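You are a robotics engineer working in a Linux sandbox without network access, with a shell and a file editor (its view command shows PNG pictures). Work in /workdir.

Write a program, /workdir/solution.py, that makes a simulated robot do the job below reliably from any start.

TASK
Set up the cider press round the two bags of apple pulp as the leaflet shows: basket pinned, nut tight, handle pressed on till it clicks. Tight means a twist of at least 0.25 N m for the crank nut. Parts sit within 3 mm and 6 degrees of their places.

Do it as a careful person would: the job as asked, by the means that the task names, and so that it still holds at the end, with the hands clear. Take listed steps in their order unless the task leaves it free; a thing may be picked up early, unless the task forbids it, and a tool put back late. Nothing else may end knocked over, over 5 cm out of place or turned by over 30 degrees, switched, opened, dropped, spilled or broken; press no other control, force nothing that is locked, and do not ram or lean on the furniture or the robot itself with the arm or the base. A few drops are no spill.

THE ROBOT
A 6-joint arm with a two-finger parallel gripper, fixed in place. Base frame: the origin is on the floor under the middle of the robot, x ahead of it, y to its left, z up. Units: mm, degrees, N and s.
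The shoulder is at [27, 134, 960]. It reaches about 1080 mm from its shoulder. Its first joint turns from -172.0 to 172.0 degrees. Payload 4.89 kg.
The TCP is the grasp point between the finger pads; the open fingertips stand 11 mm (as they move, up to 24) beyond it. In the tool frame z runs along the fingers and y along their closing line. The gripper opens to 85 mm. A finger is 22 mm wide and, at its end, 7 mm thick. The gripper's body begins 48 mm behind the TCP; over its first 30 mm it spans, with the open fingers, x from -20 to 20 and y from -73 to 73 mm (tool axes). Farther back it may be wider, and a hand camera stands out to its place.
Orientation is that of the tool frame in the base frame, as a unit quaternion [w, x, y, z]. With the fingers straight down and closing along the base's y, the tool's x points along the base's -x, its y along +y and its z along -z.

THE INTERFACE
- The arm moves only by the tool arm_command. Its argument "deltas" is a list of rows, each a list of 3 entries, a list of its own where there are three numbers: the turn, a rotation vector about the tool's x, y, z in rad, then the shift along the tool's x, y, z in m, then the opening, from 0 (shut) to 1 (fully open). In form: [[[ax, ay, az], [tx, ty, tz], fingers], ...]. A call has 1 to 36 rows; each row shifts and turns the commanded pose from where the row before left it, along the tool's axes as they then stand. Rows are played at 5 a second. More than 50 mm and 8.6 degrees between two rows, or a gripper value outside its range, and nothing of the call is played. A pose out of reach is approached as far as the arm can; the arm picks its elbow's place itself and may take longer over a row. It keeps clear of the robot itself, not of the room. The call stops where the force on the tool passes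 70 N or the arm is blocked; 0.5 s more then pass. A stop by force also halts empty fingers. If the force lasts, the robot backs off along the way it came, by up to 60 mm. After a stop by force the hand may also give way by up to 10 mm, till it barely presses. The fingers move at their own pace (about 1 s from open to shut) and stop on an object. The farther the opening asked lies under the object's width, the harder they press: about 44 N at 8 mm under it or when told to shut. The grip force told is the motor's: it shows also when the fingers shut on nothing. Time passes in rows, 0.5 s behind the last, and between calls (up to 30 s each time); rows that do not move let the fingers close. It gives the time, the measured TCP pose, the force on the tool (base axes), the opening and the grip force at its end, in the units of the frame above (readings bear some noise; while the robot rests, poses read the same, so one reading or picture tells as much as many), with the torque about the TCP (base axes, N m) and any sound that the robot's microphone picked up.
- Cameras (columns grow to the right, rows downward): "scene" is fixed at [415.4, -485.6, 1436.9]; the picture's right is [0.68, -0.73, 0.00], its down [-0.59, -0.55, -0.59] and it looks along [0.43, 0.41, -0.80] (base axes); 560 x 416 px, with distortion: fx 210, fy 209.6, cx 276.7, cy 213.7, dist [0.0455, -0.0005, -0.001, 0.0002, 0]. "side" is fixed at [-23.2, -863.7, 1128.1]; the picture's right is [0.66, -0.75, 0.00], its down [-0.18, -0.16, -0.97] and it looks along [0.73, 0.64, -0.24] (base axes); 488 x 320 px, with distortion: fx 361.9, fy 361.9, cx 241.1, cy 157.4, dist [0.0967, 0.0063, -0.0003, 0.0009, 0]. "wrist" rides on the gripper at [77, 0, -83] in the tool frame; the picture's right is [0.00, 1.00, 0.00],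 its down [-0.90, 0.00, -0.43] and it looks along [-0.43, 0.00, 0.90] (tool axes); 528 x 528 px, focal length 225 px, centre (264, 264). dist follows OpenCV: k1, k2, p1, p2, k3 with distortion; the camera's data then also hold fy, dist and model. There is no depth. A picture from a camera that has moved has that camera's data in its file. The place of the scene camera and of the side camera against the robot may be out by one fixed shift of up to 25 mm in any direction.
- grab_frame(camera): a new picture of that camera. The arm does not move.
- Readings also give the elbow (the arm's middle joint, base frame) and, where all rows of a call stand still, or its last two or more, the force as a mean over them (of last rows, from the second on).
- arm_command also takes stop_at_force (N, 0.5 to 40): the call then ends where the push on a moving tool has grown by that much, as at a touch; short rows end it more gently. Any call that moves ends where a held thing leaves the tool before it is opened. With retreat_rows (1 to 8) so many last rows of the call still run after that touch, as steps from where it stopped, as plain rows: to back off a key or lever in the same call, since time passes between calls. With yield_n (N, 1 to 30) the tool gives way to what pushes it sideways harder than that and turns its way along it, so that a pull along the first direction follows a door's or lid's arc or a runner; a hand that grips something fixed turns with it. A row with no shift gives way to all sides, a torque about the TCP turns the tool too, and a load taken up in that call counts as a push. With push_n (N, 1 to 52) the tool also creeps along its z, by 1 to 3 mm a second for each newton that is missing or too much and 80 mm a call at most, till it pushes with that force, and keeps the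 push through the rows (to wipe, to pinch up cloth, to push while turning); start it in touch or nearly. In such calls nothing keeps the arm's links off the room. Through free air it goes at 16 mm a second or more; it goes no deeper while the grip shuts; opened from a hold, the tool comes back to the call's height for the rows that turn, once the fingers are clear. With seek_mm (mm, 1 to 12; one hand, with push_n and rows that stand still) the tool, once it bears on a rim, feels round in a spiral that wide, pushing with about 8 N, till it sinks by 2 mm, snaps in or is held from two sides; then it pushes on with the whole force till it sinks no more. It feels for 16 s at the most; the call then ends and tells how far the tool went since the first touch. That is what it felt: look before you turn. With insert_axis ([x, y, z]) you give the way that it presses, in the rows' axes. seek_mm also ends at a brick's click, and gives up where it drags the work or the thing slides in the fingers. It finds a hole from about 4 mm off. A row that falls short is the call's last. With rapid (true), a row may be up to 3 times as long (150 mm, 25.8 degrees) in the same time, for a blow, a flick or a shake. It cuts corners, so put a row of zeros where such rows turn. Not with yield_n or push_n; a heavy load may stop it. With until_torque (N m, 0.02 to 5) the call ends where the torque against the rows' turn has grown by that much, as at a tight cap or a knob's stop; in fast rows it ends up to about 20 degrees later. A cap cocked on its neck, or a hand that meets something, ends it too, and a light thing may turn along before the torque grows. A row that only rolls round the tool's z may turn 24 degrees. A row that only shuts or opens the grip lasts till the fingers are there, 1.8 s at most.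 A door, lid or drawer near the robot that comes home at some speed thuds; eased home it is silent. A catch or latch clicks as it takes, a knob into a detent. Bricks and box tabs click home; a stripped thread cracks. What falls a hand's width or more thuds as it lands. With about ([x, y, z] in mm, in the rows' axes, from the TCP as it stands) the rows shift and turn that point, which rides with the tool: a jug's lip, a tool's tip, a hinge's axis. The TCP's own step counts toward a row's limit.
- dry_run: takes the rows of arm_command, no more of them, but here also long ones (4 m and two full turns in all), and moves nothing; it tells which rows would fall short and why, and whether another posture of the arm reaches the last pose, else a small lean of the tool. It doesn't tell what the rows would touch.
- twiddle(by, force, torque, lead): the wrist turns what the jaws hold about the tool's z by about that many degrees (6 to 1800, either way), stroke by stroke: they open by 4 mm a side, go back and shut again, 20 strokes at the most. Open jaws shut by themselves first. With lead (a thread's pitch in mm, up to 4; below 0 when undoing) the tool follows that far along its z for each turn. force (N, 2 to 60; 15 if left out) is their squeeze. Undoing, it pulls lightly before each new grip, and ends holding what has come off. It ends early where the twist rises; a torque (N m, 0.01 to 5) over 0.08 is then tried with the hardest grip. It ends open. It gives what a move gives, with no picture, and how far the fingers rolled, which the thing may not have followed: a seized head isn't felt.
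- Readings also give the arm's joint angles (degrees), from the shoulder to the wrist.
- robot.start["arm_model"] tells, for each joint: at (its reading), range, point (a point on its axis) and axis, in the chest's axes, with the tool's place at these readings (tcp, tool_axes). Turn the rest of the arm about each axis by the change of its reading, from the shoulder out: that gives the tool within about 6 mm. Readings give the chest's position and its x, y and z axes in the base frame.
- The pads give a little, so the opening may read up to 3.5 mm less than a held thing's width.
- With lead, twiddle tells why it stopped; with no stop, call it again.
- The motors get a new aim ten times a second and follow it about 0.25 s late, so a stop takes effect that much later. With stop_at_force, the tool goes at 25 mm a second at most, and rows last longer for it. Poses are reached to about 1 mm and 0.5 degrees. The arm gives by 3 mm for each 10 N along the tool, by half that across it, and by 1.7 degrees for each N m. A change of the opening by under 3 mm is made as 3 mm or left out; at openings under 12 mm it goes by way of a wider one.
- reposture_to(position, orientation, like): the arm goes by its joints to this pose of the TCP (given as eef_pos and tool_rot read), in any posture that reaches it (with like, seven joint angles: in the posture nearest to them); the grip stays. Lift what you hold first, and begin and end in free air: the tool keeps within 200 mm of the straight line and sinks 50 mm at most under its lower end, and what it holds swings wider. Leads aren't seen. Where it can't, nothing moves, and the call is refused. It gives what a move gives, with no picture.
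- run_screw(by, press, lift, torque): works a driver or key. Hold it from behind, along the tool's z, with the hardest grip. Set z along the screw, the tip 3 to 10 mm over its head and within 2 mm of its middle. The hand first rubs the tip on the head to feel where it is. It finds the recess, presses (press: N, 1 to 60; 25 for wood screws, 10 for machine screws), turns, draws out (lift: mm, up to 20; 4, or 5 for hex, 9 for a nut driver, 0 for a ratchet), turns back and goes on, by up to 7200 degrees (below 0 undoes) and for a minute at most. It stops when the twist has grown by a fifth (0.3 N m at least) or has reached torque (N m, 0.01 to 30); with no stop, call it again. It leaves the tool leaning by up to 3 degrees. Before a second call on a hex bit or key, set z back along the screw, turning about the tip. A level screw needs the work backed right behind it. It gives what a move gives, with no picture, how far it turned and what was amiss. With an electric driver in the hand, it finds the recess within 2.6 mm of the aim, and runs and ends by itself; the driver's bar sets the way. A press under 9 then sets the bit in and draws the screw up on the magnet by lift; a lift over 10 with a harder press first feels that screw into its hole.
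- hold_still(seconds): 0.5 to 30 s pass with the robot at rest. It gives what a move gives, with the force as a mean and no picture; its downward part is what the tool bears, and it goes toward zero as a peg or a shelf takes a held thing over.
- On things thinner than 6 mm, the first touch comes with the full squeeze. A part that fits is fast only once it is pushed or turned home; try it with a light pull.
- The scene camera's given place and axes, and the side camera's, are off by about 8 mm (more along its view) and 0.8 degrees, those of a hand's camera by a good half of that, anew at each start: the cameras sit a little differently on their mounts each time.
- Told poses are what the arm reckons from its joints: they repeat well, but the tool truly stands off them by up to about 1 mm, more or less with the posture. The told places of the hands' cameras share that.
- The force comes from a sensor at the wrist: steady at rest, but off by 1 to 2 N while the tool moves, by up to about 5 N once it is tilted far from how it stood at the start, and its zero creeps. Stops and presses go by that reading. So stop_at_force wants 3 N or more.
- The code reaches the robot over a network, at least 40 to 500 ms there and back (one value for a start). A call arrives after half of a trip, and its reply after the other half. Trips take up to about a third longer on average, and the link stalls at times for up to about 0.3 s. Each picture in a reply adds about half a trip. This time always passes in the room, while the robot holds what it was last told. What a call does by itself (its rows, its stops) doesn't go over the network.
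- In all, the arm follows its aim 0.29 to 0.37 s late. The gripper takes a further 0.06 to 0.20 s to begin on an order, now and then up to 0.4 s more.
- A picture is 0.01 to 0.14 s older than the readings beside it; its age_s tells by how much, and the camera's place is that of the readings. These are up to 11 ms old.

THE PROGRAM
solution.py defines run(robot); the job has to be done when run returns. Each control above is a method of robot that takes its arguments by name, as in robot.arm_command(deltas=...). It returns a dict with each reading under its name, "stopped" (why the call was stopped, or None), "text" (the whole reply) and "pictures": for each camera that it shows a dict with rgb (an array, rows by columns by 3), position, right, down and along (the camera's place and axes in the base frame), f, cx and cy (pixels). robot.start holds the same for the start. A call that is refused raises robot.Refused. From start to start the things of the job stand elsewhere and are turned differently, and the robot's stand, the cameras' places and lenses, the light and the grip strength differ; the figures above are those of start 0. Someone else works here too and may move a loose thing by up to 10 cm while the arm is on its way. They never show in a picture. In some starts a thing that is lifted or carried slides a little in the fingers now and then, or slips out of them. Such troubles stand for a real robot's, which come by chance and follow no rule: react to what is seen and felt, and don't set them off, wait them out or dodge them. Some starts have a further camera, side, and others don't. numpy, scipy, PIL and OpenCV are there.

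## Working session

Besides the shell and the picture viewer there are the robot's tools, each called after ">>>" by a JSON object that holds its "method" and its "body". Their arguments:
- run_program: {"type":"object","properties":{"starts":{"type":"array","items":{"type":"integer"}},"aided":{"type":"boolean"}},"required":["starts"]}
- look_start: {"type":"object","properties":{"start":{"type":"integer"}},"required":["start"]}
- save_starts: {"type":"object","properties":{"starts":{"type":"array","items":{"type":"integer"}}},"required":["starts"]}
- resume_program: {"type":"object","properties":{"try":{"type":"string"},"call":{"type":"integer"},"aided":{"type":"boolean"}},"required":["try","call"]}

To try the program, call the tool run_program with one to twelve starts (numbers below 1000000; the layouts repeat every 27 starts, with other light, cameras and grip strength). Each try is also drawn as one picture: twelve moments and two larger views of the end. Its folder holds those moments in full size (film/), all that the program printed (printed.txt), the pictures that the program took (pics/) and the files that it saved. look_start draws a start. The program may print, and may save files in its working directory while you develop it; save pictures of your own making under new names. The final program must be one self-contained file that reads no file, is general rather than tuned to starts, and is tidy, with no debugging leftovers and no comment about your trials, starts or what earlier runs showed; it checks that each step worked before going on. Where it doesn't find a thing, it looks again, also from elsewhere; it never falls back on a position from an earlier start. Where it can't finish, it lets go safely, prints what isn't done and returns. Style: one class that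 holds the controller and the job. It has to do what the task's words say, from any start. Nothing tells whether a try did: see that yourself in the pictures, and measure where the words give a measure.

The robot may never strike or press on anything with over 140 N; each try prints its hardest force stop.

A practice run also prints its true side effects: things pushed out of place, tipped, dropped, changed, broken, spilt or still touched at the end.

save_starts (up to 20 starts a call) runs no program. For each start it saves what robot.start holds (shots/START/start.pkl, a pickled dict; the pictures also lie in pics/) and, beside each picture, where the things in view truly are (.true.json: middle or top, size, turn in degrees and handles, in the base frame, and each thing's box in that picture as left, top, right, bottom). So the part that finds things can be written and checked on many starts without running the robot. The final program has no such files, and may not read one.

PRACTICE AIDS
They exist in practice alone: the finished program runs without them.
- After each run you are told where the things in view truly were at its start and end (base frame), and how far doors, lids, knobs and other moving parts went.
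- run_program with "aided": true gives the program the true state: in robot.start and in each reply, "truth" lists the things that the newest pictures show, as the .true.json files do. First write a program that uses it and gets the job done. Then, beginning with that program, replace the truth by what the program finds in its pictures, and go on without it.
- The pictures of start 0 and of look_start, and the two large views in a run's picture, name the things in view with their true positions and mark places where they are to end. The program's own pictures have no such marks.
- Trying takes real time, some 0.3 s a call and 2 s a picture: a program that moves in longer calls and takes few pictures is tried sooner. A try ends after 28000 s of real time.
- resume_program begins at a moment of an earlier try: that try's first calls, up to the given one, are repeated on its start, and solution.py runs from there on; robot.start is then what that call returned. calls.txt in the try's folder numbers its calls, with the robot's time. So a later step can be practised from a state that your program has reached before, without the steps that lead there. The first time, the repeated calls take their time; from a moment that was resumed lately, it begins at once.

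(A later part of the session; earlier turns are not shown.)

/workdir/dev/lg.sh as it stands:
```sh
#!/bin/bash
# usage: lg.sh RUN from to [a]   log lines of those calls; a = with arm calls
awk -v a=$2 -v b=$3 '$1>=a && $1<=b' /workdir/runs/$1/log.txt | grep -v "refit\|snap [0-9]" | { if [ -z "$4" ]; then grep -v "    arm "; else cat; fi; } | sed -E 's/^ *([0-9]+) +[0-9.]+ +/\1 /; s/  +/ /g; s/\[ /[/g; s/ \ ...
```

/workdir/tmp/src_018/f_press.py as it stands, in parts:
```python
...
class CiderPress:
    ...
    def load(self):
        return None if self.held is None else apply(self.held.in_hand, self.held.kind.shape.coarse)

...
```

```bash
cd /workdir && cat > tmp/t4.py <<'EOF1'
import pickle,numpy as np
np.set_printoptions(precision=0,suppress=True)
D=pickle.load(open('tmp/ih1.pkl','rb'))+pickle.load(open('tmp/ih2.pkl','rb'))
print(len(D))
rows=[]
for d in D:
    c=d['close']; w=max(d['wide'],key=lambda w:w['q']*w['n']); l=max(d['wide'],key=lambda w:w['L'])
    real=np.linalg.norm(d['dp'])>2.6 or abs(d['dt'])>3.5
    big=np.linalg.norm(w['move'])>2.2 or np.linalg.norm(w['rot'])>4
    d.update(real=real,big=big,w=w,l=l,rq=w['q']*w['n']/max(1,c['q']*c['n']),rl=w['L']/max(1,c['L']))
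for d in sorted(D,key=lambda d:(d['real'],d['kind'],-d['rl'])):
    c,w=d['close'],d['w']
    if d['real'] or (d['big'] and d['rl']>1.14):
        print('R' if d['real'] else 'f',d['run'][1:3]+d['run'][-2:],d['kind'],d['k'],'dp',d['dp'][[0,2]],'%.0f'%d['dt'],'| q %.2f L %.2f n %d e %.1f %.0f'%(c['q'],c['L']/max(1,c['n']),c['n'],c['err'],c['terr']),'| rq %.2f rl %.2f q %.2f e %.1f %.0f'%(d['rq'],d['rl'],w['q'],w['err'],w['terr']))
import collections
for k in sorted({d['kind'] for d in D}):
    N=[d for d in D if d['kind']==k and not d['real']]
    print(k,len(N),'rms same %.2f close %.2f'%tuple(np.sqrt(np.mean([d[x]['err']**2 for d in N])) for x in ('same','close')),'tilt %.1f %.1f'%tuple(np.sqrt(np.mean([d[x]['terr']**2 for d in N])) for x in ('same','close')),'minL %.2f'%min(d['close']['L']/max(1,d['close']['n']) for d in N))
EOF1
python3 tmp/t4.py
```

```text
753
f 1846 bag 28 dp [-1.  2.] 3 | q 0.37 L 0.53 n 116 e 0.8 -3 | rq 1.75 rl 1.68 q 0.64 e 4.0 -2
f 1846 bag 27 dp [0. 1.] 3 | q 0.39 L 0.57 n 138 e 1.8 -2 | rq 1.44 rl 1.33 q 0.57 e 1.9 -1
f 1861 block 82 dp [0. 1.] -1 | q 0.58 L 0.79 n 62 e 0.5 0 | rq 1.56 rl 1.53 q 0.61 e 4.7 6
f 1856 block 79 dp [ 0. -0.] -1 | q 0.63 L 0.79 n 58 e 1.0 0 | rq 1.13 rl 1.52 q 0.48 e 6.8 5
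f 1861 block 81 dp [-0.  1.] -1 | q 0.81 L 0.93 n 62 e 0.5 0 | rq 1.10 rl 1.24 q 0.64 e 1.4 4
f 1861 block 76 dp [-0.  0.] 0 | q 0.53 L 0.75 n 87 e 1.3 -0 | rq 1.48 rl 1.16 q 0.74 e 9.3 0
f 1645 block 82 dp [-0. -1.] -1 | q 0.53 L 0.73 n 85 e 1.7 1 | rq 1.56 rl 1.15 q 0.77 e 10.3 1
f 1858 handle 157 dp [-0.  0.] 1 | q 0.37 L 0.48 n 39 e 1.7 -1 | rq 2.13 rl 2.34 q 0.56 e 1.7 2
f 1858 handle 155 dp [-0.  0.] 0 | q 0.59 L 0.74 n 36 e 1.9 -1 | rq 1.43 rl 1.61 q 0.56 e 5.5 6
f 1847 handle 114 dp [0. 0.] 0 | q 0.46 L 0.74 n 35 e 1.5 0 | rq 1.57 rl 1.56 q 0.47 e 5.1 6
f 1645 handle 104 dp [-1. -1.] -0 | q 0.41 L 0.63 n 39 e 1.9 0 | rq 1.56 rl 1.54 q 0.43 e 9.7 13
f 1650 handle 129 dp [0. 0.] 0 | q 0.61 L 0.86 n 61 e 1.3 -0 | rq 1.43 rl 1.51 q 0.53 e 1.7 14
f 1848 handle 114 dp [-1.  0.] -1 | q 0.58 L 0.78 n 36 e 1.2 0 | rq 1.57 rl 1.51 q 0.63 e 4.5 9
f 1857 handle 117 dp [-1.  1.] -0 | q 0.65 L 0.60 n 36 e 2.4 -0 | rq 1.28 rl 1.48 q 0.63 e 4.2 5
f 1857 handle 118 dp [-1. -0.] 0 | q 0.46 L 0.77 n 34 e 3.0 0 | rq 1.76 rl 1.47 q 0.55 e 6.7 6
f 1847 handle 115 dp [0. 0.] -0 | q 0.41 L 0.73 n 34 e 1.5 -0 | rq 2.14 rl 1.47 q 0.50 e 5.5 19
f 1843 handle 121 dp [-2. -1.] -1 | q 0.56 L 0.80 n 64 e 1.5 0 | rq 1.51 rl 1.46 q 0.55 e 2.7 16
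f 1850 handle 143 dp [0. 1.] -1 | q 0.59 L 0.78 n 60 e 1.0 0 | rq 1.17 rl 1.45 q 0.43 e 2.8 15
f 1842 handle 123 dp [ 1. -1.] -0 | q 0.44 L 0.69 n 34 e 2.2 0 | rq 1.53 rl 1.45 q 0.48 e 6.1 4
f 1644 handle 100 dp [0. 0.] 0 | q 0.71 L 0.91 n 60 e 0.8 0 | rq 1.34 rl 1.44 q 0.59 e 1.5 14
f 1842 handle 122 dp [ 1. -0.] 0 | q 0.42 L 0.69 n 35 e 2.1 -0 | rq 1.59 rl 1.41 q 0.48 e 10.1 3
f 1847 handle 113 dp [-0. -0.] -0 | q 0.47 L 0.78 n 34 e 0.9 0 | rq 1.63 rl 1.41 q 0.51 e 2.6 12
f 1861 handle 107 dp [1. 0.] -1 | q 0.72 L 0.94 n 63 e 0.6 0 | rq 1.36 rl 1.39 q 0.63 e 1.9 15
f 1846 handle 144 dp [0. 1.] -1 | q 0.72 L 0.94 n 62 e 1.0 0 | rq 1.22 rl 1.35 q 0.57 e 2.4 16
f 1858 handle 154 dp [-0. -0.] -0 | q 0.56 L 0.76 n 38 e 1.9 0 | rq 1.23 rl 1.33 q 0.52 e 2.3 4
f 1846 handle 143 dp [-0.  0.] 0 | q 0.70 L 0.94 n 60 e 0.5 -0 | rq 1.12 rl 1.28 q 0.49 e 2.6 16
f 1644 handle 99 dp [-0. -0.] 0 | q 0.75 L 0.97 n 59 e 0.6 -0 | rq 1.07 rl 1.25 q 0.49 e 1.4 15
f 1843 handle 122 dp [-2. -0.] 0 | q 0.52 L 0.75 n 64 e 1.3 -1 | rq 1.37 rl 1.24 q 0.48 e 4.4 17
f 1846 handle 145 dp [-1.  0.] 2 | q 0.72 L 0.94 n 61 e 0.6 -2 | rq 1.13 rl 1.17 q 0.54 e 2.4 14
f 1848 pin 59 dp [ 1. -0.] 0 | q 0.71 L 0.71 n 20 e 0.9 -1 | rq 1.35 rl 2.13 q 0.46 e 10.2 11
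f 1645 pin 49 dp [1. 1.] -0 | q 0.78 L 0.78 n 19 e 1.2 0 | rq 1.54 rl 1.91 q 0.67 e 5.1 8
f 1847 pin 64 dp [1. 0.] -1 | q 0.38 L 0.72 n 24 e 1.4 1 | rq 1.95 rl 1.81 q 0.40 e 9.8 11
f 1645 pin 48 dp [1. 0.] 0 | q 0.82 L 0.97 n 20 e 1.1 -0 | rq 1.18 rl 1.70 q 0.33 e 4.3 17
f 1848 pin 53 dp [-1.  1.] 0 | q 0.24 L 0.55 n 66 e 4.3 -0 | rq 2.57 rl 1.66 q 0.50 e 7.6 17
f 1857 pin 58 dp [-0.  0.] 0 | q 0.42 L 0.71 n 66 e 1.0 -0 | rq 1.81 rl 1.53 q 0.58 e 8.2 7
f 1850 pin 89 dp [ 0. -0.] -0 | q 0.35 L 0.68 n 68 e 0.3 -0 | rq 1.99 rl 1.51 q 0.56 e 7.3 6
f 1857 pin 57 dp [-0.  0.] -0 | q 0.36 L 0.70 n 66 e 0.9 -0 | rq 2.00 rl 1.50 q 0.55 e 8.0 7
f 1846 pin 100 dp [ 1. -1.] -0 | q 0.55 L 0.73 n 67 e 0.9 0 | rq 1.27 rl 1.46 q 0.54 e 6.3 15
f 1857 pin 74 dp [-1.  1.] 0 | q 0.39 L 0.61 n 67 e 2.1 -0 | rq 1.75 rl 1.45 q 0.66 e 10.0 2
f 1857 pin 69 dp [-1.  0.] 0 | q 0.41 L 0.63 n 68 e 1.3 0 | rq 1.63 rl 1.44 q 0.53 e 6.5 16
f 1842 pin 68 dp [-0.  1.] 0 | q 0.43 L 0.77 n 68 e 1.0 0 | rq 1.75 rl 1.43 q 0.61 e 9.3 1
f 1859 pin 71 dp [0. 1.] -0 | q 0.36 L 0.69 n 69 e 1.1 0 | rq 1.52 rl 1.41 q 0.45 e 7.8 6
f 1655 pin 55 dp [ 1. -0.] -0 | q 0.30 L 0.59 n 63 e 4.4 0 | rq 1.93 rl 1.41 q 0.56 e 12.9 -9
f 1857 pin 73 dp [-0.  0.] -0 | q 0.39 L 0.62 n 68 e 2.5 -0 | rq 1.79 rl 1.40 q 0.68 e 10.3 2
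f 1644 pin 53 dp [-1.  0.] 0 | q 0.47 L 0.73 n 67 e 0.7 0 | rq 1.48 rl 1.39 q 0.56 e 1.8 16
f 1848 pin 58 dp [0. 1.] 0 | q 0.90 L 0.99 n 20 e 0.2 -0 | rq 1.06 rl 1.39 q 0.43 e 4.1 17
f 1645 pin 57 dp [0. 0.] 0 | q 0.30 L 0.67 n 65 e 1.0 -0 | rq 2.05 rl 1.34 q 0.58 e 9.3 1
f 1650 pin 81 dp [0. 1.] -0 | q 0.40 L 0.48 n 88 e 1.5 0 | rq 1.17 rl 1.32 q 0.44 e 9.5 1
f 1856 pin 52 dp [-1. -0.] 0 | q 0.53 L 0.71 n 68 e 1.0 0 | rq 1.26 rl 1.32 q 0.63 e 9.6 3
f 1655 pin 66 dp [ 1. -1.] 0 | q 0.48 L 0.87 n 69 e 2.5 -0 | rq 1.82 rl 1.32 q 0.70 e 8.8 7
f 1858 pin 49 dp [0. 0.] -1 | q 0.33 L 0.64 n 44 e 1.7 1 | rq 1.36 rl 1.32 q 0.36 e 3.5 15
f 1644 pin 58 dp [1. 1.] 0 | q 0.56 L 0.80 n 67 e 1.4 0 | rq 1.37 rl 1.28 q 0.61 e 8.0 8
f 1850 pin 90 dp [1. 0.] -0 | q 0.51 L 0.77 n 68 e 1.5 -0 | rq 1.23 rl 1.28 q 0.52 e 1.7 5
f 1655 pin 67 dp [-1.  1.] 1 | q 0.46 L 0.75 n 67 e 0.7 -1 | rq 1.49 rl 1.28 q 0.55 e 0.8 6
f 1848 pin 49 dp [0. 0.] 0 | q 0.51 L 0.72 n 66 e 1.5 0 | rq 1.35 rl 1.27 q 0.54 e 2.2 17
f 1848 pin 50 dp [-0.  1.] 1 | q 0.44 L 0.74 n 66 e 0.8 -1 | rq 1.63 rl 1.27 q 0.56 e 2.5 16
f 1655 pin 61 dp [-1.  1.] -0 | q 0.51 L 0.73 n 66 e 0.9 0 | rq 1.40 rl 1.27 q 0.57 e 1.9 17
f 1842 pin 69 dp [-1.  1.] 0 | q 0.47 L 0.68 n 68 e 0.5 -1 | rq 1.28 rl 1.24 q 0.50 e 1.6 6
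f 1857 pin 66 dp [-0.  1.] 0 | q 0.44 L 0.68 n 67 e 0.5 -0 | rq 1.29 rl 1.24 q 0.53 e 7.7 7
f 1857 pin 65 dp [-1.  1.] -0 | q 0.43 L 0.66 n 67 e 0.8 0 | rq 1.36 rl 1.23 q 0.55 e 7.9 7
f 1857 pin 61 dp [ 1. -1.] -0 | q 0.36 L 0.66 n 67 e 1.7 0 | rq 1.79 rl 1.23 q 0.62 e 10.5 0
f 1850 pin 59 dp [0. 1.] 0 | q 0.42 L 0.52 n 88 e 1.6 0 | rq 1.23 rl 1.21 q 0.49 e 9.1 0
f 1850 pin 92 dp [ 1. -0.] -0 | q 0.44 L 0.71 n 57 e 1.2 0 | rq 1.26 rl 1.21 q 0.46 e 1.6 8
f 1649 pin 53 dp [-0.  1.] 0 | q 0.53 L 0.83 n 40 e 1.1 0 | rq 1.20 rl 1.19 q 0.57 e 3.1 3
f 1859 pin 77 dp [-1. -1.] -1 | q 0.38 L 0.65 n 80 e 1.0 0 | rq 1.33 rl 1.18 q 0.47 e 1.0 8
f 1850 pin 91 dp [ 1. -1.] -0 | q 0.47 L 0.74 n 58 e 1.2 0 | rq 1.20 rl 1.18 q 0.48 e 1.0 8
f 1850 pin 60 dp [0. 1.] 0 | q 0.49 L 0.63 n 88 e 0.8 -0 | rq 1.29 rl 1.18 q 0.62 e 8.8 0
f 1857 pin 62 dp [0. 0.] 0 | q 0.37 L 0.70 n 67 e 1.2 -0 | rq 1.71 rl 1.18 q 0.60 e 9.5 -0
f 1843 pin 64 dp [-1. -1.] -0 | q 0.52 L 0.75 n 66 e 1.5 -0 | rq 1.12 rl 1.18 q 0.47 e 3.3 16
f 1843 pin 63 dp [-0. -0.] -0 | q 0.51 L 0.75 n 66 e 1.2 0 | rq 1.27 rl 1.17 q 0.52 e 2.6 17
f 1858 pin 72 dp [-1.  1.] -0 | q 0.54 L 0.72 n 67 e 1.1 0 | rq 1.35 rl 1.17 q 0.69 e 9.0 1
f 1645 pin 58 dp [1. 1.] -1 | q 0.48 L 0.76 n 67 e 0.7 1 | rq 1.27 rl 1.17 q 0.39 e 11.6 8
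f 1847 pin 65 dp [1. 0.] 1 | q 0.81 L 0.96 n 22 e 1.0 -1 | rq 1.17 rl 1.17 q 0.60 e 3.4 2
f 1858 pin 50 dp [0. 0.] 0 | q 0.58 L 0.88 n 43 e 1.1 -0 | rq 1.42 rl 1.16 q 0.74 e 5.3 4
f 1858 pin 48 dp [1. 0.] -0 | q 0.51 L 0.76 n 44 e 1.2 0 | rq 1.23 rl 1.15 q 0.58 e 3.3 5
f 1645 pin 54 dp [-1.  1.] 1 | q 0.49 L 0.72 n 78 e 1.4 -1 | rq 1.11 rl 1.14 q 0.49 e 2.6 7
f 1859 pin 76 dp [-0.  1.] 0 | q 0.42 L 0.74 n 80 e 1.6 -0 | rq 1.44 rl 1.14 q 0.60 e 8.4 -0
f 1861 pin 53 dp [0. 0.] 0 | q 0.44 L 0.76 n 69 e 1.0 0 | rq 1.25 rl 1.14 q 0.50 e 7.6 7
R 1846 bag 26 dp [0. 2.] 2 | q 0.39 L 0.56 n 138 e 1.7 -2 | rq 1.36 rl 1.42 q 0.52 e 2.6 -1
R 1842 bag 32 dp [-1.  3.] -3 | q 0.33 L 0.58 n 129 e 2.7 2 | rq 1.45 rl 1.26 q 0.53 e 1.3 1
R 1645 bag 25 dp [-0.  0.] 1 | q 0.48 L 0.75 n 117 e 1.1 -1 | rq 1.18 rl 1.20 q 0.50 e 1.9 4
R 1846 bag 34 dp [-0.  2.] 4 | q 0.51 L 0.80 n 96 e 1.8 -3 | rq 1.25 rl 1.19 q 0.56 e 3.4 -0
R 1842 bag 30 dp [-1.  3.] 8 | q 0.38 L 0.63 n 128 e 3.0 -8 | rq 1.17 rl 1.18 q 0.48 e 1.7 1
R 1846 bag 35 dp [-1.  3.] 4 | q 0.51 L 0.75 n 94 e 1.9 -4 | rq 1.13 rl 1.17 q 0.47 e 6.1 4
R 1846 bag 32 dp [-1.  3.] 5 | q 0.43 L 0.69 n 120 e 2.0 -4 | rq 1.18 rl 1.15 q 0.50 e 2.4 0
R 1848 bag 31 dp [2. 2.] 1 | q 0.42 L 0.71 n 114 e 1.5 -1 | rq 1.25 rl 1.15 q 0.45 e 1.7 -0
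R 1848 bag 32 dp [2. 2.] 1 | q 0.42 L 0.69 n 115 e 1.9 -1 | rq 1.25 rl 1.12 q 0.51 e 2.7 3
R 1861 bag 25 dp [0. 1.] -1 | q 0.49 L 0.76 n 130 e 1.4 1 | rq 1.26 rl 1.07 q 0.56 e 4.0 2
R 1846 bag 33 dp [-1.  3.] 3 | q 0.44 L 0.70 n 120 e 1.6 -3 | rq 1.10 rl 1.07 q 0.48 e 2.4 -4
R 1843 bag 26 dp [-0.  2.] 4 | q 0.47 L 0.76 n 116 e 1.2 -4 | rq 1.10 rl 1.06 q 0.49 e 1.7 1
R 1645 bag 24 dp [-0.  0.] 0 | q 0.52 L 0.79 n 117 e 1.0 0 | rq 1.06 rl 1.03 q 0.55 e 1.0 0
R 1856 bag 26 dp [2. 0.] 0 | q 0.40 L 0.77 n 118 e 1.2 0 | rq 1.33 rl 1.01 q 0.52 e 2.1 2
R 1856 bag 25 dp [1. 0.] 0 | q 0.47 L 0.78 n 117 e 1.1 0 | rq 1.16 rl 1.01 q 0.53 e 2.0 -2
R 1843 bag 32 dp [2. 0.] -1 | q 0.46 L 0.77 n 119 e 2.1 0 | rq 1.11 rl 0.98 q 0.50 e 3.8 2
R 1846 black half 77 dp [7. 1.] -6 | q 0.27 L 0.54 n 550 e 6.3 5 | rq 2.54 rl 1.57 q 0.69 e 1.1 -0
R 1846 black half 76 dp [6. 2.] 5 | q 0.30 L 0.58 n 566 e 6.0 -5 | rq 2.35 rl 1.47 q 0.68 e 1.5 0
R 1846 black half 78 dp [7. 1.] -6 | q 0.30 L 0.53 n 387 e 6.7 6 | rq 2.11 rl 1.39 q 0.66 e 1.4 -0
R 1846 black half 66 dp [3. 2.] 4 | q 0.43 L 0.65 n 552 e 4.8 -4 | rq 1.66 rl 1.34 q 0.71 e 1.5 -0
R 1850 black half 47 dp [-3.  1.] 0 | q 0.34 L 0.58 n 547 e 1.4 -1 | rq 1.68 rl 1.32 q 0.59 e 0.6 -1
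R 1850 black half 48 dp [-2.  0.] -0 | q 0.33 L 0.56 n 529 e 1.4 0 | rq 1.59 rl 1.32 q 0.54 e 1.0 -0
R 1850 black half 49 dp [-3.  0.] -1 | q 0.31 L 0.48 n 353 e 2.3 1 | rq 1.01 rl 1.01 q 0.34 e 1.8 2
R 1645 black half 38 dp [1. 0.] 0 | q 0.57 L 0.68 n 306 e 1.6 -0 | rq 0.97 rl 1.00 q 0.57 e 1.7 -0
R 1645 black half 37 dp [1. 0.] 0 | q 0.64 L 0.77 n 312 e 1.3 0 | rq 0.97 rl 0.97 q 0.64 e 1.4 0
R 1650 board 98 dp [1. 3.] 2 | q 0.25 L 0.49 n 150 e 2.8 -2 | rq 2.10 rl 1.45 q 0.49 e 0.7 -1
R 1650 board 99 dp [1. 3.] -4 | q 0.26 L 0.48 n 149 e 2.7 3 | rq 2.13 rl 1.44 q 0.51 e 1.3 -1
R 1650 board 97 dp [1. 2.] 4 | q 0.42 L 0.61 n 148 e 0.7 -3 | rq 1.41 rl 1.15 q 0.57 e 0.9 -1
R 1848 board 64 dp [-1.  2.] 5 | q 0.53 L 0.80 n 212 e 0.9 -3 | rq 1.50 rl 1.12 q 0.80 e 1.6 -1
R 1848 board 66 dp [-2.  2.] -4 | q 0.40 L 0.67 n 171 e 1.9 4 | rq 1.42 rl 1.04 q 0.57 e 1.5 1
R 1842 board 83 dp [-0. -0.] 0 | q 0.70 L 0.83 n 209 e 1.2 0 | rq 1.01 rl 1.00 q 0.71 e 1.2 0
R 1650 grid 19 dp [-4.  4.] -1 | q 0.48 L 0.71 n 215 e 2.8 1 | rq 1.46 rl 1.16 q 0.69 e 1.2 0
R 1850 grid 29 dp [-3.  2.] -1 | q 0.63 L 0.82 n 212 e 0.9 0 | rq 1.10 rl 1.03 q 0.68 e 0.6 0
R 1850 grid 30 dp [-2.  3.] 0 | q 0.58 L 0.78 n 209 e 1.6 -1 | rq 1.14 rl 1.02 q 0.66 e 1.1 -1
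R 1843 grid 20 dp [2. 1.] 0 | q 0.71 L 0.85 n 211 e 1.8 0 | rq 1.01 rl 1.00 q 0.71 e 1.7 1
R 1649 handle 105 dp [-2.  1.] -0 | q 0.29 L 0.45 n 63 e 2.2 0 | rq 1.20 rl 1.10 q 0.35 e 9.1 -0
R 1649 handle 104 dp [-1. -0.] 0 | q 0.31 L 0.52 n 51 e 2.4 -0 | rq 1.03 rl 1.03 q 0.27 e 5.6 -3
R 1848 nut 94 dp [2. 5.] 2 | q 0.15 L 0.29 n 235 e 5.0 -2 | rq 3.93 rl 2.67 q 0.56 e 2.3 1
R 1848 nut 95 dp [1. 5.] -2 | q 0.15 L 0.30 n 235 e 5.5 2 | rq 3.60 rl 2.53 q 0.53 e 1.3 -0
R 1850 pin 63 dp [ 1. -1.] 0 | q 0.38 L 0.43 n 91 e 1.7 0 | rq 1.21 rl 1.36 q 0.44 e 10.1 1
R 1859 pin 72 dp [1. 0.] 0 | q 0.62 L 0.77 n 68 e 1.9 -0 | rq 1.11 rl 1.18 q 0.58 e 1.7 4
R 1850 pin 77 dp [1. 1.] -0 | q 0.44 L 0.67 n 64 e 1.2 0 | rq 1.23 rl 1.12 q 0.51 e 2.9 18
R 1854 pin 58 dp [0. 1.] -0 | q 0.51 L 0.84 n 63 e 1.3 0 | rq 1.33 rl 1.08 q 0.66 e 2.9 -0
R 1842 pin 77 dp [1. 0.] 0 | q 0.41 L 0.73 n 65 e 1.1 0 | rq 1.31 rl 1.06 q 0.52 e 3.7 1
R 1850 pin 76 dp [ 0. -0.] 0 | q 0.46 L 0.79 n 62 e 0.4 0 | rq 1.16 rl 1.05 q 0.51 e 0.2 2
R 1850 pin 78 dp [1. 0.] -0 | q 0.47 L 0.63 n 54 e 1.4 -0 | rq 1.24 rl 1.05 q 0.58 e 1.5 6
R 1857 pin 78 dp [0. 2.] -0 | q 0.49 L 0.82 n 68 e 0.8 0 | rq 1.07 rl 1.04 q 0.43 e 3.4 15
R 1850 pin 65 dp [ 0. -1.] 0 | q 0.34 L 0.55 n 55 e 1.4 -0 | rq 1.23 rl 1.04 q 0.43 e 1.6 7
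R 1842 pin 78 dp [0. 0.] -1 | q 0.45 L 0.70 n 65 e 0.6 1 | rq 1.24 rl 1.02 q 0.54 e 0.9 7
R 1854 pin 59 dp [1. 0.] -0 | q 0.54 L 0.80 n 64 e 1.5 0 | rq 1.06 rl 1.02 q 0.56 e 1.5 -1
R 1850 pin 66 dp [ 0. -0.] -0 | q 0.36 L 0.56 n 56 e 1.0 0 | rq 1.17 rl 0.99 q 0.44 e 1.6 4
R 1850 pin 64 dp [ 1. -1.] 0 | q 0.36 L 0.67 n 89 e 1.2 -0 | rq 1.10 rl 0.98 q 0.43 e 1.9 9
R 1850 pin 79 dp [1. 0.] -2 | q 0.44 L 0.71 n 54 e 1.2 2 | rq 1.19 rl 0.98 q 0.51 e 1.3 7
R 1645 plate 90 dp [-2.  0.] -5 | q 0.29 L 0.53 n 211 e 2.6 5 | rq 2.20 rl 1.54 q 0.64 e 1.6 -1
R 1645 plate 89 dp [-1.  0.] 9 | q 0.37 L 0.62 n 212 e 1.9 -9 | rq 1.77 rl 1.37 q 0.66 e 1.1 -1
R 1645 plate 88 dp [-1.  0.] -1 | q 0.70 L 0.89 n 217 e 1.5 1 | rq 1.02 rl 1.00 q 0.71 e 1.5 1
bag 96 rms same 1.17 close 1.22 tilt 0.7 0.7 minL 0.53
black half 43 rms same 0.96 close 0.97 tilt 0.4 0.4 minL 0.49
block 99 rms same 1.06 close 1.16 tilt 0.3 0.4 minL 0.64
board 99 rms same 1.18 close 1.25 tilt 0.6 0.5 minL 0.58
grid 38 rms same 0.90 close 0.91 tilt 0.2 0.3 minL 0.76
handle 46 rms same 1.45 close 1.34 tilt 0.7 0.8 minL 0.48
nut 57 rms same 1.26 close 1.34 tilt 0.3 0.4 minL 0.68
pin 130 rms same 1.34 close 1.37 tilt 0.6 0.6 minL 0.48
plate 37 rms same 1.04 close 1.28 tilt 0.2 0.2 minL 0.72
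red half 52 rms same 0.99 close 1.02 tilt 0.4 0.2 minL 0.63
```

```bash
cd /workdir && F="grep -v confirm\|pan.0\|landing"; echo 47; dev/lg.sh 018_start47 34 46 | grep -v "confirm [^g]"; echo 54; dev/lg.sh 018_start54 272 284 | grep -v "confirm [^b]"; echo 56; dev/lg.sh 018_start56 52 100 a | grep -v "confirm [^b]\|arm [0-9]* [-0-9]" ; echo 59;  dev/lg.sh 018_start59 273 284 | grep -v "confirm [^b]"; echo 46; dev/lg.sh 018_start46 60 135 | $F
```

```text
47
34 ===== drain grid cost 2.4 lean 30 w 26 [5.5 -3.2 36.] False #16
36 confirm grid 0.83 0.69 287 0.6 #17
40 at grasp 0.01 223 [0.1 0.5 0.] 0.0 tool off [1. -0.4 0.7] #18
40 MISSED
41 ===== drain grid cost 2.4 lean 30 w 26 [6.4 0. 36.] False
43 confirm grid 0.02 0.00 286 1.0 #19
43 relocate ['grid']
54
273 pan 0.64 466 [-0.2 0.1 0.] 0.07 #78
273 misfit left block 0.65 0.64 111 [-0.7 -0.6 -0.1] 0.3979157201004426
273 ===== right block cost 3.2 lean 35 w 23.6 [0. 36.3 43.1] False
275 confirm block 0.91 0.81 111 0.2 #79
278 MISSED
279 ===== right block cost 3.9 lean 35 w 23.6 [0. 28.3 43.1] False
281 confirm block 0.07 0.00 111 6.4 #80
281 relocate ['block']
56
53 pan 0.60 843 [0.1 -0.1 0.] 0.01 #20
53 misfit drain grid 0.73 0.53 244 [0.1 -0.8 0.3] 0.42629380864444727
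53 ===== back bag cost 0.7 lean 10 w 54.8 [24.7 30.2 49.9] False
55 confirm bag 0.78 0.73 158 0.4 #21
55 confirm black half 0.76 0.35 723 0.8
58 arm 8 {'stop_at_force': 6} 568.6 -379.8 802.5 F 0.4 0.3 0.9 T 0.01 o 69.5 0.1 q7 88.7 row 5: the force on the tool chang
58 MISSED
59 ===== back bag cost 0.7 lean 10 w 54.8 [24.7 30.2 49.9] False
61 confirm bag 0.75 0.72 158 0.7 #22
61 confirm board 0.87 0.00 9 1.6
61 confirm block 0.81 0.60 129 1.0
61 confirm block 0.84 0.49 82 0.5
64 arm 8 {'stop_at_force': 6} 53.6 -728.0 785.1 F -0.3 0.7 0.1 T 0.01 o 69.3 0.1 q7 -91.6 
65 at grasp 0.58 155 [-0.2 -0.1 0.] 0.0 tool off [-0.6 -1.7 -0.8] #23
66 width 54.8 54.4
69 in hand 0.50 (0.58; 1) 121 [0.5 0.4 1.] [2.1 -1.8 -0.8] #24
69 landing [0. 0. 0.] 0
72 in hand 0.50 (0.50; 0) 118 [0. -0. 0.2] [-0. -0.1 0.] #25
72 pan 0.59 334 [0. 0.1 0.] 0.07
74 arm 26 {'stop_at_force': 6} 462.5 -570.5 849.8 F 0.3 -0.2 -2.0 T 0.04 o 54.4 9.3 q7 60.2 
75 in hand 0.48 (0.50; 0) 118 [0.1 0.1 0.2] [0. -0.1 -0.] #26
75 pan 0.50 530 [-0.2 -0.1 0.] 0.02
77 arm 7 {'stop_at_force': 5} 462.2 -570.4 830.0 F 0.2 -0.4 -1.6 T 0.02 o 54.4 9.3 q7 60.1 
77 lowered [0 0] [-0.1 -0.2 0.5]
82 pan 0.55 811 [0. 0.4 0.] 0.03 #27
82 misfit back bag 0.71 0.68 159 [1.5 0.2 0.1] 0.665644658457893
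82 ===== front bag cost 2.4 lean 5 w 54.8 [-23.8 30.1 49.2] False
85 confirm bag 0.03 0.00 157 0.7 #28
85 confirm black half 0.74 0.46 681 0.8
85 relocate ['bag']
89 found [(0, array([-129.5, -74.3, 25.6]), array([0., -0., 1.]))] #30
89 ===== front bag cost 3.5 lean 5 w 54.8 [23.8 30.1 49.2] False
91 confirm bag 0.61 0.57 179 0.6 #31
91 confirm black half 0.73 0.58 310 0.5
95 arm 8 {'stop_at_force': 6} 478.2 -400.6 783.9 F 0.3 -0.2 -0.1 T 0.01 o 69.3 0.0 q7 -99.0 
96 at grasp 0.48 149 [0.5 0.3 0.] 0.1 tool off [0.3 0.5 -0.4] #32
97 width 54.8 54.4
99 in hand 0.44 (0.48; 0) 126 [-0.8 -0.2 -0.2] [-0.3 0.3 0.] #33
99 landing [0. 9. 0.] 0
59
273 pan 0.54 436 [-0.2 0.1 0.] 0.04 #85
273 misfit back board 0.41 0.39 205 [0.6 0.1 -0.1] 0.12680605693495295
273 ===== front board cost 0.1 lean 5 w 13 [-0. 37.6 41.6] False
275 confirm board 0.81 0.72 248 0.7 #86
275 confirm block 0.00 0.00 0 0.0
275 confirm block 0.73 0.63 153 0.5
279 at grasp 0.01 181 [-0.2 -0. -0.] 0.2 tool off [-0.1 -0.4 0.4] #87
279 MISSED
280 ===== front board cost 0.8 lean 25 w 13 [0. 42.4 43.1] False
282 confirm board 0.04 0.00 254 8.5 #88
282 confirm block 0.00 0.00 0 0.0
282 confirm block 0.71 0.62 143 0.5
282 relocate ['board']
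46
61 at grasp 0.55 158 [0.1 -0.6 0.] 0.4 tool off [-1.1 0.1 0.8] #24
62 width 54.8 54.7
64 in hand 0.59 (0.55; 0) 139 [0.2 -0.4 0.1] [-0. -0.2 0.] #25
66 in hand 0.49 (0.59; 1) 138 [-0.8 0.7 2.5] [0.4 -0.9 1.4] #26
68 in hand 0.51 (0.49; 0) 139 [-0.2 -0. 0.3] [0. 0.3 0.1] #27
71 in hand 0.50 (0.51; 1) 118 [-1. 0. 0.9] [0.6 3.4 -0.4] #28
73 lowered [0 0] [-0.2 -1.6 -0.2]
78 misfit back bag 0.60 0.51 152 [-0.4 -3.3 -0.1] 0.06337230511206826
78 NOT HOME
78 ===== back bag cost 3.8 lean 10 w 54.8 [-24.7 30.2 49.9] False
85 at grasp 0.61 124 [-0.2 -0.1 0.] 0.2 tool off [1. 0.2 -0.1] #31
86 width 54.8 54.7
88 in hand 0.53 (0.61; 1) 122 [-0.8 -0.4 2.6] [1.8 -4.4 -0.5] #32
90 in hand 0.59 (0.53; 1) 124 [1. -0.3 -0.5] [0.3 -0.3 1.5] #33
93 in hand 0.49 (0.59; 0) 98 [0.2 0.1 -0.3] [0.1 0.1 0.] #34
96 lowered [0 0] [1.3 -0.4 11.]
98 in hand 0.48 (0.49; 0) 95 [0.2 -0. -0.2] [0.1 0.2 0.2] #35
100 lowered [0 0] [1.4 0.5 14.6]
102 in hand 0.49 (0.48; 0) 97 [0.2 0. -0.3] [0.1 0.2 -0.] #36
104 lowered [1.3 0.] [0.3 -0.2 16.5]
106 in hand 0.46 (0.49; 0) 97 [0.4 0. -0.4] [0.1 0.2 0.1] #37
108 lowered [-1.3 0.] [2.3 -0.4 21.]
110 in hand 0.54 (0.46; 1) 96 [1.4 -0.2 -0.8] [0. 3.2 0.4] #38
112 lowered [0. 1.3] [0.9 0.1 25.4]
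114 in hand 0.53 (0.54; 1) 95 [1.3 -0.2 -0.7] [0. 3.6 0.1] #39
117 lowered [-0. -1.3] [0.8 -0.4 28.5]
119 in hand 0.49 (0.53; 1) 98 [1. -0.1 -0.8] [0.1 5.6 0.2] #40
121 in hand 0.48 (0.49; 0) 122 [0.1 -0.1 -0.1] [-0.1 0.5 -0.] #41
123 lowered [1.7 1.7] [0.3 0.6 72.1]
125 in hand 0.47 (0.48; 0) 106 [0.1 0.1 0.1] [0.1 -0.1 0.4] #42
128 lowered [-1.7 -1.7] [2.1 0.3 75.9]
130 in hand 0.46 (0.47; 0) 105 [0.1 0. 0.] [0.1 0.1 0.6] #43
133 lowered [-1.7 1.7] [2.2 0.8 74.7]
135 in hand 0.47 (0.46; 0) 106 [0.6 -0. -0.2] [0. -0. 0.5] #44
```

```bash
cd /workdir && dev/lg.sh 018_start46 89 180 a | grep -v "pan 0\|confirm\|in hand" | sed 's/the force on the tool chang/FORCE/; s/stop_at_force/saf/; s/ o [0-9.]* [0-9.]* q7 [-0-9.]*//' | head -75
```

```text
89 arm 3 941.7 -182.8 973.4 F -0.1 -0.3 -2.0 T 0.04 
91 arm 2 942.1 -183.0 973.6 F 0.3 -0.1 -1.7 T 0.01 
92 arm 25 {'saf': 6} 943.1 -183.5 853.6 F 0.2 0.0 -1.8 T 0.04 
94 arm 2 943.7 -184.4 854.2 F 0.6 -0.4 -2.1 T 0.04 
95 arm 2 943.4 -184.0 854.5 F 6.5 -2.8 -2.2 T 0.2 
96 arm 7 {'saf': 5} 943.4 -184.0 846.5 F 4.0 0.2 -2.7 T 0.09 row 5: FORCE
96 lowered [0 0] [1.3 -0.4 11.]
97 arm 2 943.4 -183.7 849.4 F 6.0 -0.9 -4.5 T 0.17 
99 arm 2 943.5 -183.7 850.0 F 11.3 -2.9 -5.5 T 0.3 
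100 arm 6 {'saf': 5} 943.5 -183.2 850.1 F 9.0 -0.5 -4.1 T 0.23 row 3: FORCE
100 lowered [0 0] [1.4 0.5 14.6]
101 arm 2 943.5 -183.9 852.5 F 9.0 -1.1 -5.6 T 0.24 
103 arm 2 943.5 -183.9 852.7 F 11.7 0.7 -5.6 T 0.27 
104 arm 7 {'saf': 5} 943.6 -184.0 852.0 F 6.5 -0.5 -4.1 T 0.16 row 3: FORCE
104 lowered [1.3 0.] [0.3 -0.2 16.5]
105 arm 2 943.4 -184.2 854.9 F 11.5 -0.6 -6.6 T 0.29 
107 arm 2 940.6 -184.0 856.4 F 12.4 -2.1 -5.0 T 0.29 
108 arm 7 {'saf': 5} 943.0 -184.1 856.4 F 5.2 -0.6 -2.8 T 0.19 row 3: FORCE
108 lowered [-1.3 0.] [2.3 -0.4 21.]
109 arm 2 943.1 -183.9 860.0 F 4.9 -0.5 -3.9 T 0.15 
111 arm 2 942.8 -182.9 861.2 F 8.2 -4.5 -2.5 T 0.26 
112 arm 8 {'saf': 5} 942.8 -182.0 860.3 F 6.1 -2.5 -4.2 T 0.21 row 3: FORCE
112 lowered [0. 1.3] [0.9 0.1 25.4]
113 arm 2 942.8 -182.0 862.3 F 9.1 -2.0 -5.8 T 0.29 
115 arm 2 942.5 -182.2 863.1 F 11.7 2.1 -5.1 T 0.27 
116 arm 2 941.9 -184.5 864.7 F 12.6 3.6 -3.9 T 0.22 
117 arm 9 {'saf': 5} 942.6 -185.2 863.6 F 1.0 -0.5 -2.5 T 0.02 row 4: FORCE
117 lowered [-0. -1.3] [0.8 -0.4 28.5]
118 arm 2 942.9 -185.2 867.1 F 0.4 0.0 -2.2 T 0.02 
119 landing [0. 0. 0.] 10
120 arm 6 941.2 -183.6 973.6 F 0.5 -0.2 -2.6 T 0.02 
122 arm 2 942.5 -182.9 973.5 F 0.3 -0.5 -2.2 T 0.02 
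123 arm 25 {'saf': 6} 943.1 -182.6 907.1 F 3.0 -2.1 -2.2 T 0.09 row 16: the force on the tool chan
123 lowered [1.7 1.7] [0.3 0.6 72.1]
124 arm 2 942.7 -182.3 910.6 F 0.8 -0.2 -2.4 T 0.01 
126 arm 2 941.5 -183.7 912.1 F 10.5 3.3 -1.8 T 0.2 
127 arm 2 940.4 -185.6 912.1 F 11.0 4.1 0.3 T 0.17 
128 arm 12 {'saf': 6} 942.1 -185.9 911.1 F 3.3 -0.8 -3.0 T 0.07 row 3: FORCE
128 lowered [-1.7 -1.7] [2.1 0.3 75.9]
129 arm 2 941.4 -185.9 915.4 F 3.7 0.3 -3.6 T 0.08 
131 arm 2 940.9 -184.6 916.2 F 9.4 -5.2 -2.2 T 0.32 
132 arm 2 940.0 -183.0 916.4 F 10.4 -5.9 -0.6 T 0.32 
133 arm 13 {'saf': 6} 942.0 -181.8 909.8 F 6.1 -1.2 -3.4 T 0.15 row 4: FORCE
133 lowered [-1.7 1.7] [2.2 0.8 74.7]
134 arm 2 941.6 -182.1 913.2 F 4.0 0.3 -2.9 T 0.08 
136 arm 2 942.4 -186.3 913.8 F 0.1 -0.1 -2.4 T 0.01 
137 arm 13 {'saf': 6} 942.3 -185.8 898.3 F 0.3 -0.1 -2.1 T 0.02 row 6: FORCE
137 lowered [1.7 -1.7] [-0.9 -0.1 63.5]
138 arm 2 942.6 -185.8 901.2 F 4.8 0.2 -3.9 T 0.13 
139 arm 11 941.6 -186.0 976.0 F 0.1 0.1 -2.6 T 0.01 
139 landing [0. 0. 0.] 0
140 arm 23 880.8 219.3 799.5 F 0.5 -0.4 -2.4 T 0.0 
141 arm 2 878.1 220.0 800.1 F 0.8 0.0 -2.2 T 0.0 
143 arm 2 878.6 219.9 800.1 F 0.5 -0.3 -2.3 T 0.0 
144 arm 6 {'saf': 5} 879.0 220.2 786.4 F 0.0 0.0 0.6 T 0.0 
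144 lowered [0 0] [0.1 0.4 0.3]
145 arm 1 879.0 220.3 785.5 F 0.3 0.0 0.3 T 0.0 
146 arm 5 878.9 220.1 805.1 F 0.2 0.1 -0.4 T 0.0 
147 arm 3 879.2 220.0 830.1 F 0.1 0.4 -0.3 T -0.02 
148 arm 1 879.2 220.0 830.1 F 0.4 -0.1 -0.4 T -0.03 
148 audit
149 arm 21 926.9 -160.8 990.5 F 0.3 -0.3 -0.5 T 0.0 
151 arm 9 877.4 -98.9 953.9 F 0.2 0.0 0.0 T 0.05  #46
153 arm 12 835.0 -186.1 996.4 F 0.7 0.6 0.0 T 0.01  #47
155 arm 11 832.5 -282.6 954.2 F 0.5 -1.1 -0.1 T 0.06  #48
156 arm 2 833.0 -283.4 952.9 F 0.3 -1.0 -0.4 T 0.04 
158 arm 9 904.6 -251.2 989.9 F 0.3 -0.1 -0.3 T 0.01  #49
159 audited drain grid 0.77 1.27 [-0.4 -0.6 0.3] 0.3
159 ===== back bag cost 3.2 lean 20 w 54.8 [-26.9 30.4 50.9] False
160 arm 17 959.0 191.1 840.3 F 0.6 -1.0 -0.4 T 0.03 
162 arm 1 959.0 191.1 840.5 F 0.6 -1.1 -0.2 T 0.02 
163 arm 3 959.1 191.1 815.8 F 0.5 -0.9 -0.2 T 0.0 
164 arm 8 {'saf': 6} 959.1 191.0 785.6 F 0.7 -1.0 -0.1 T 0.01 
165 at grasp 0.61 161 [-0.2 0.3 0.] 0.1 tool off [-0.1 -0.6 -0.1] #52
166 arm 1 959.1 190.5 785.7 F 0.8 -1.4 -0.1 T 0.0 
```

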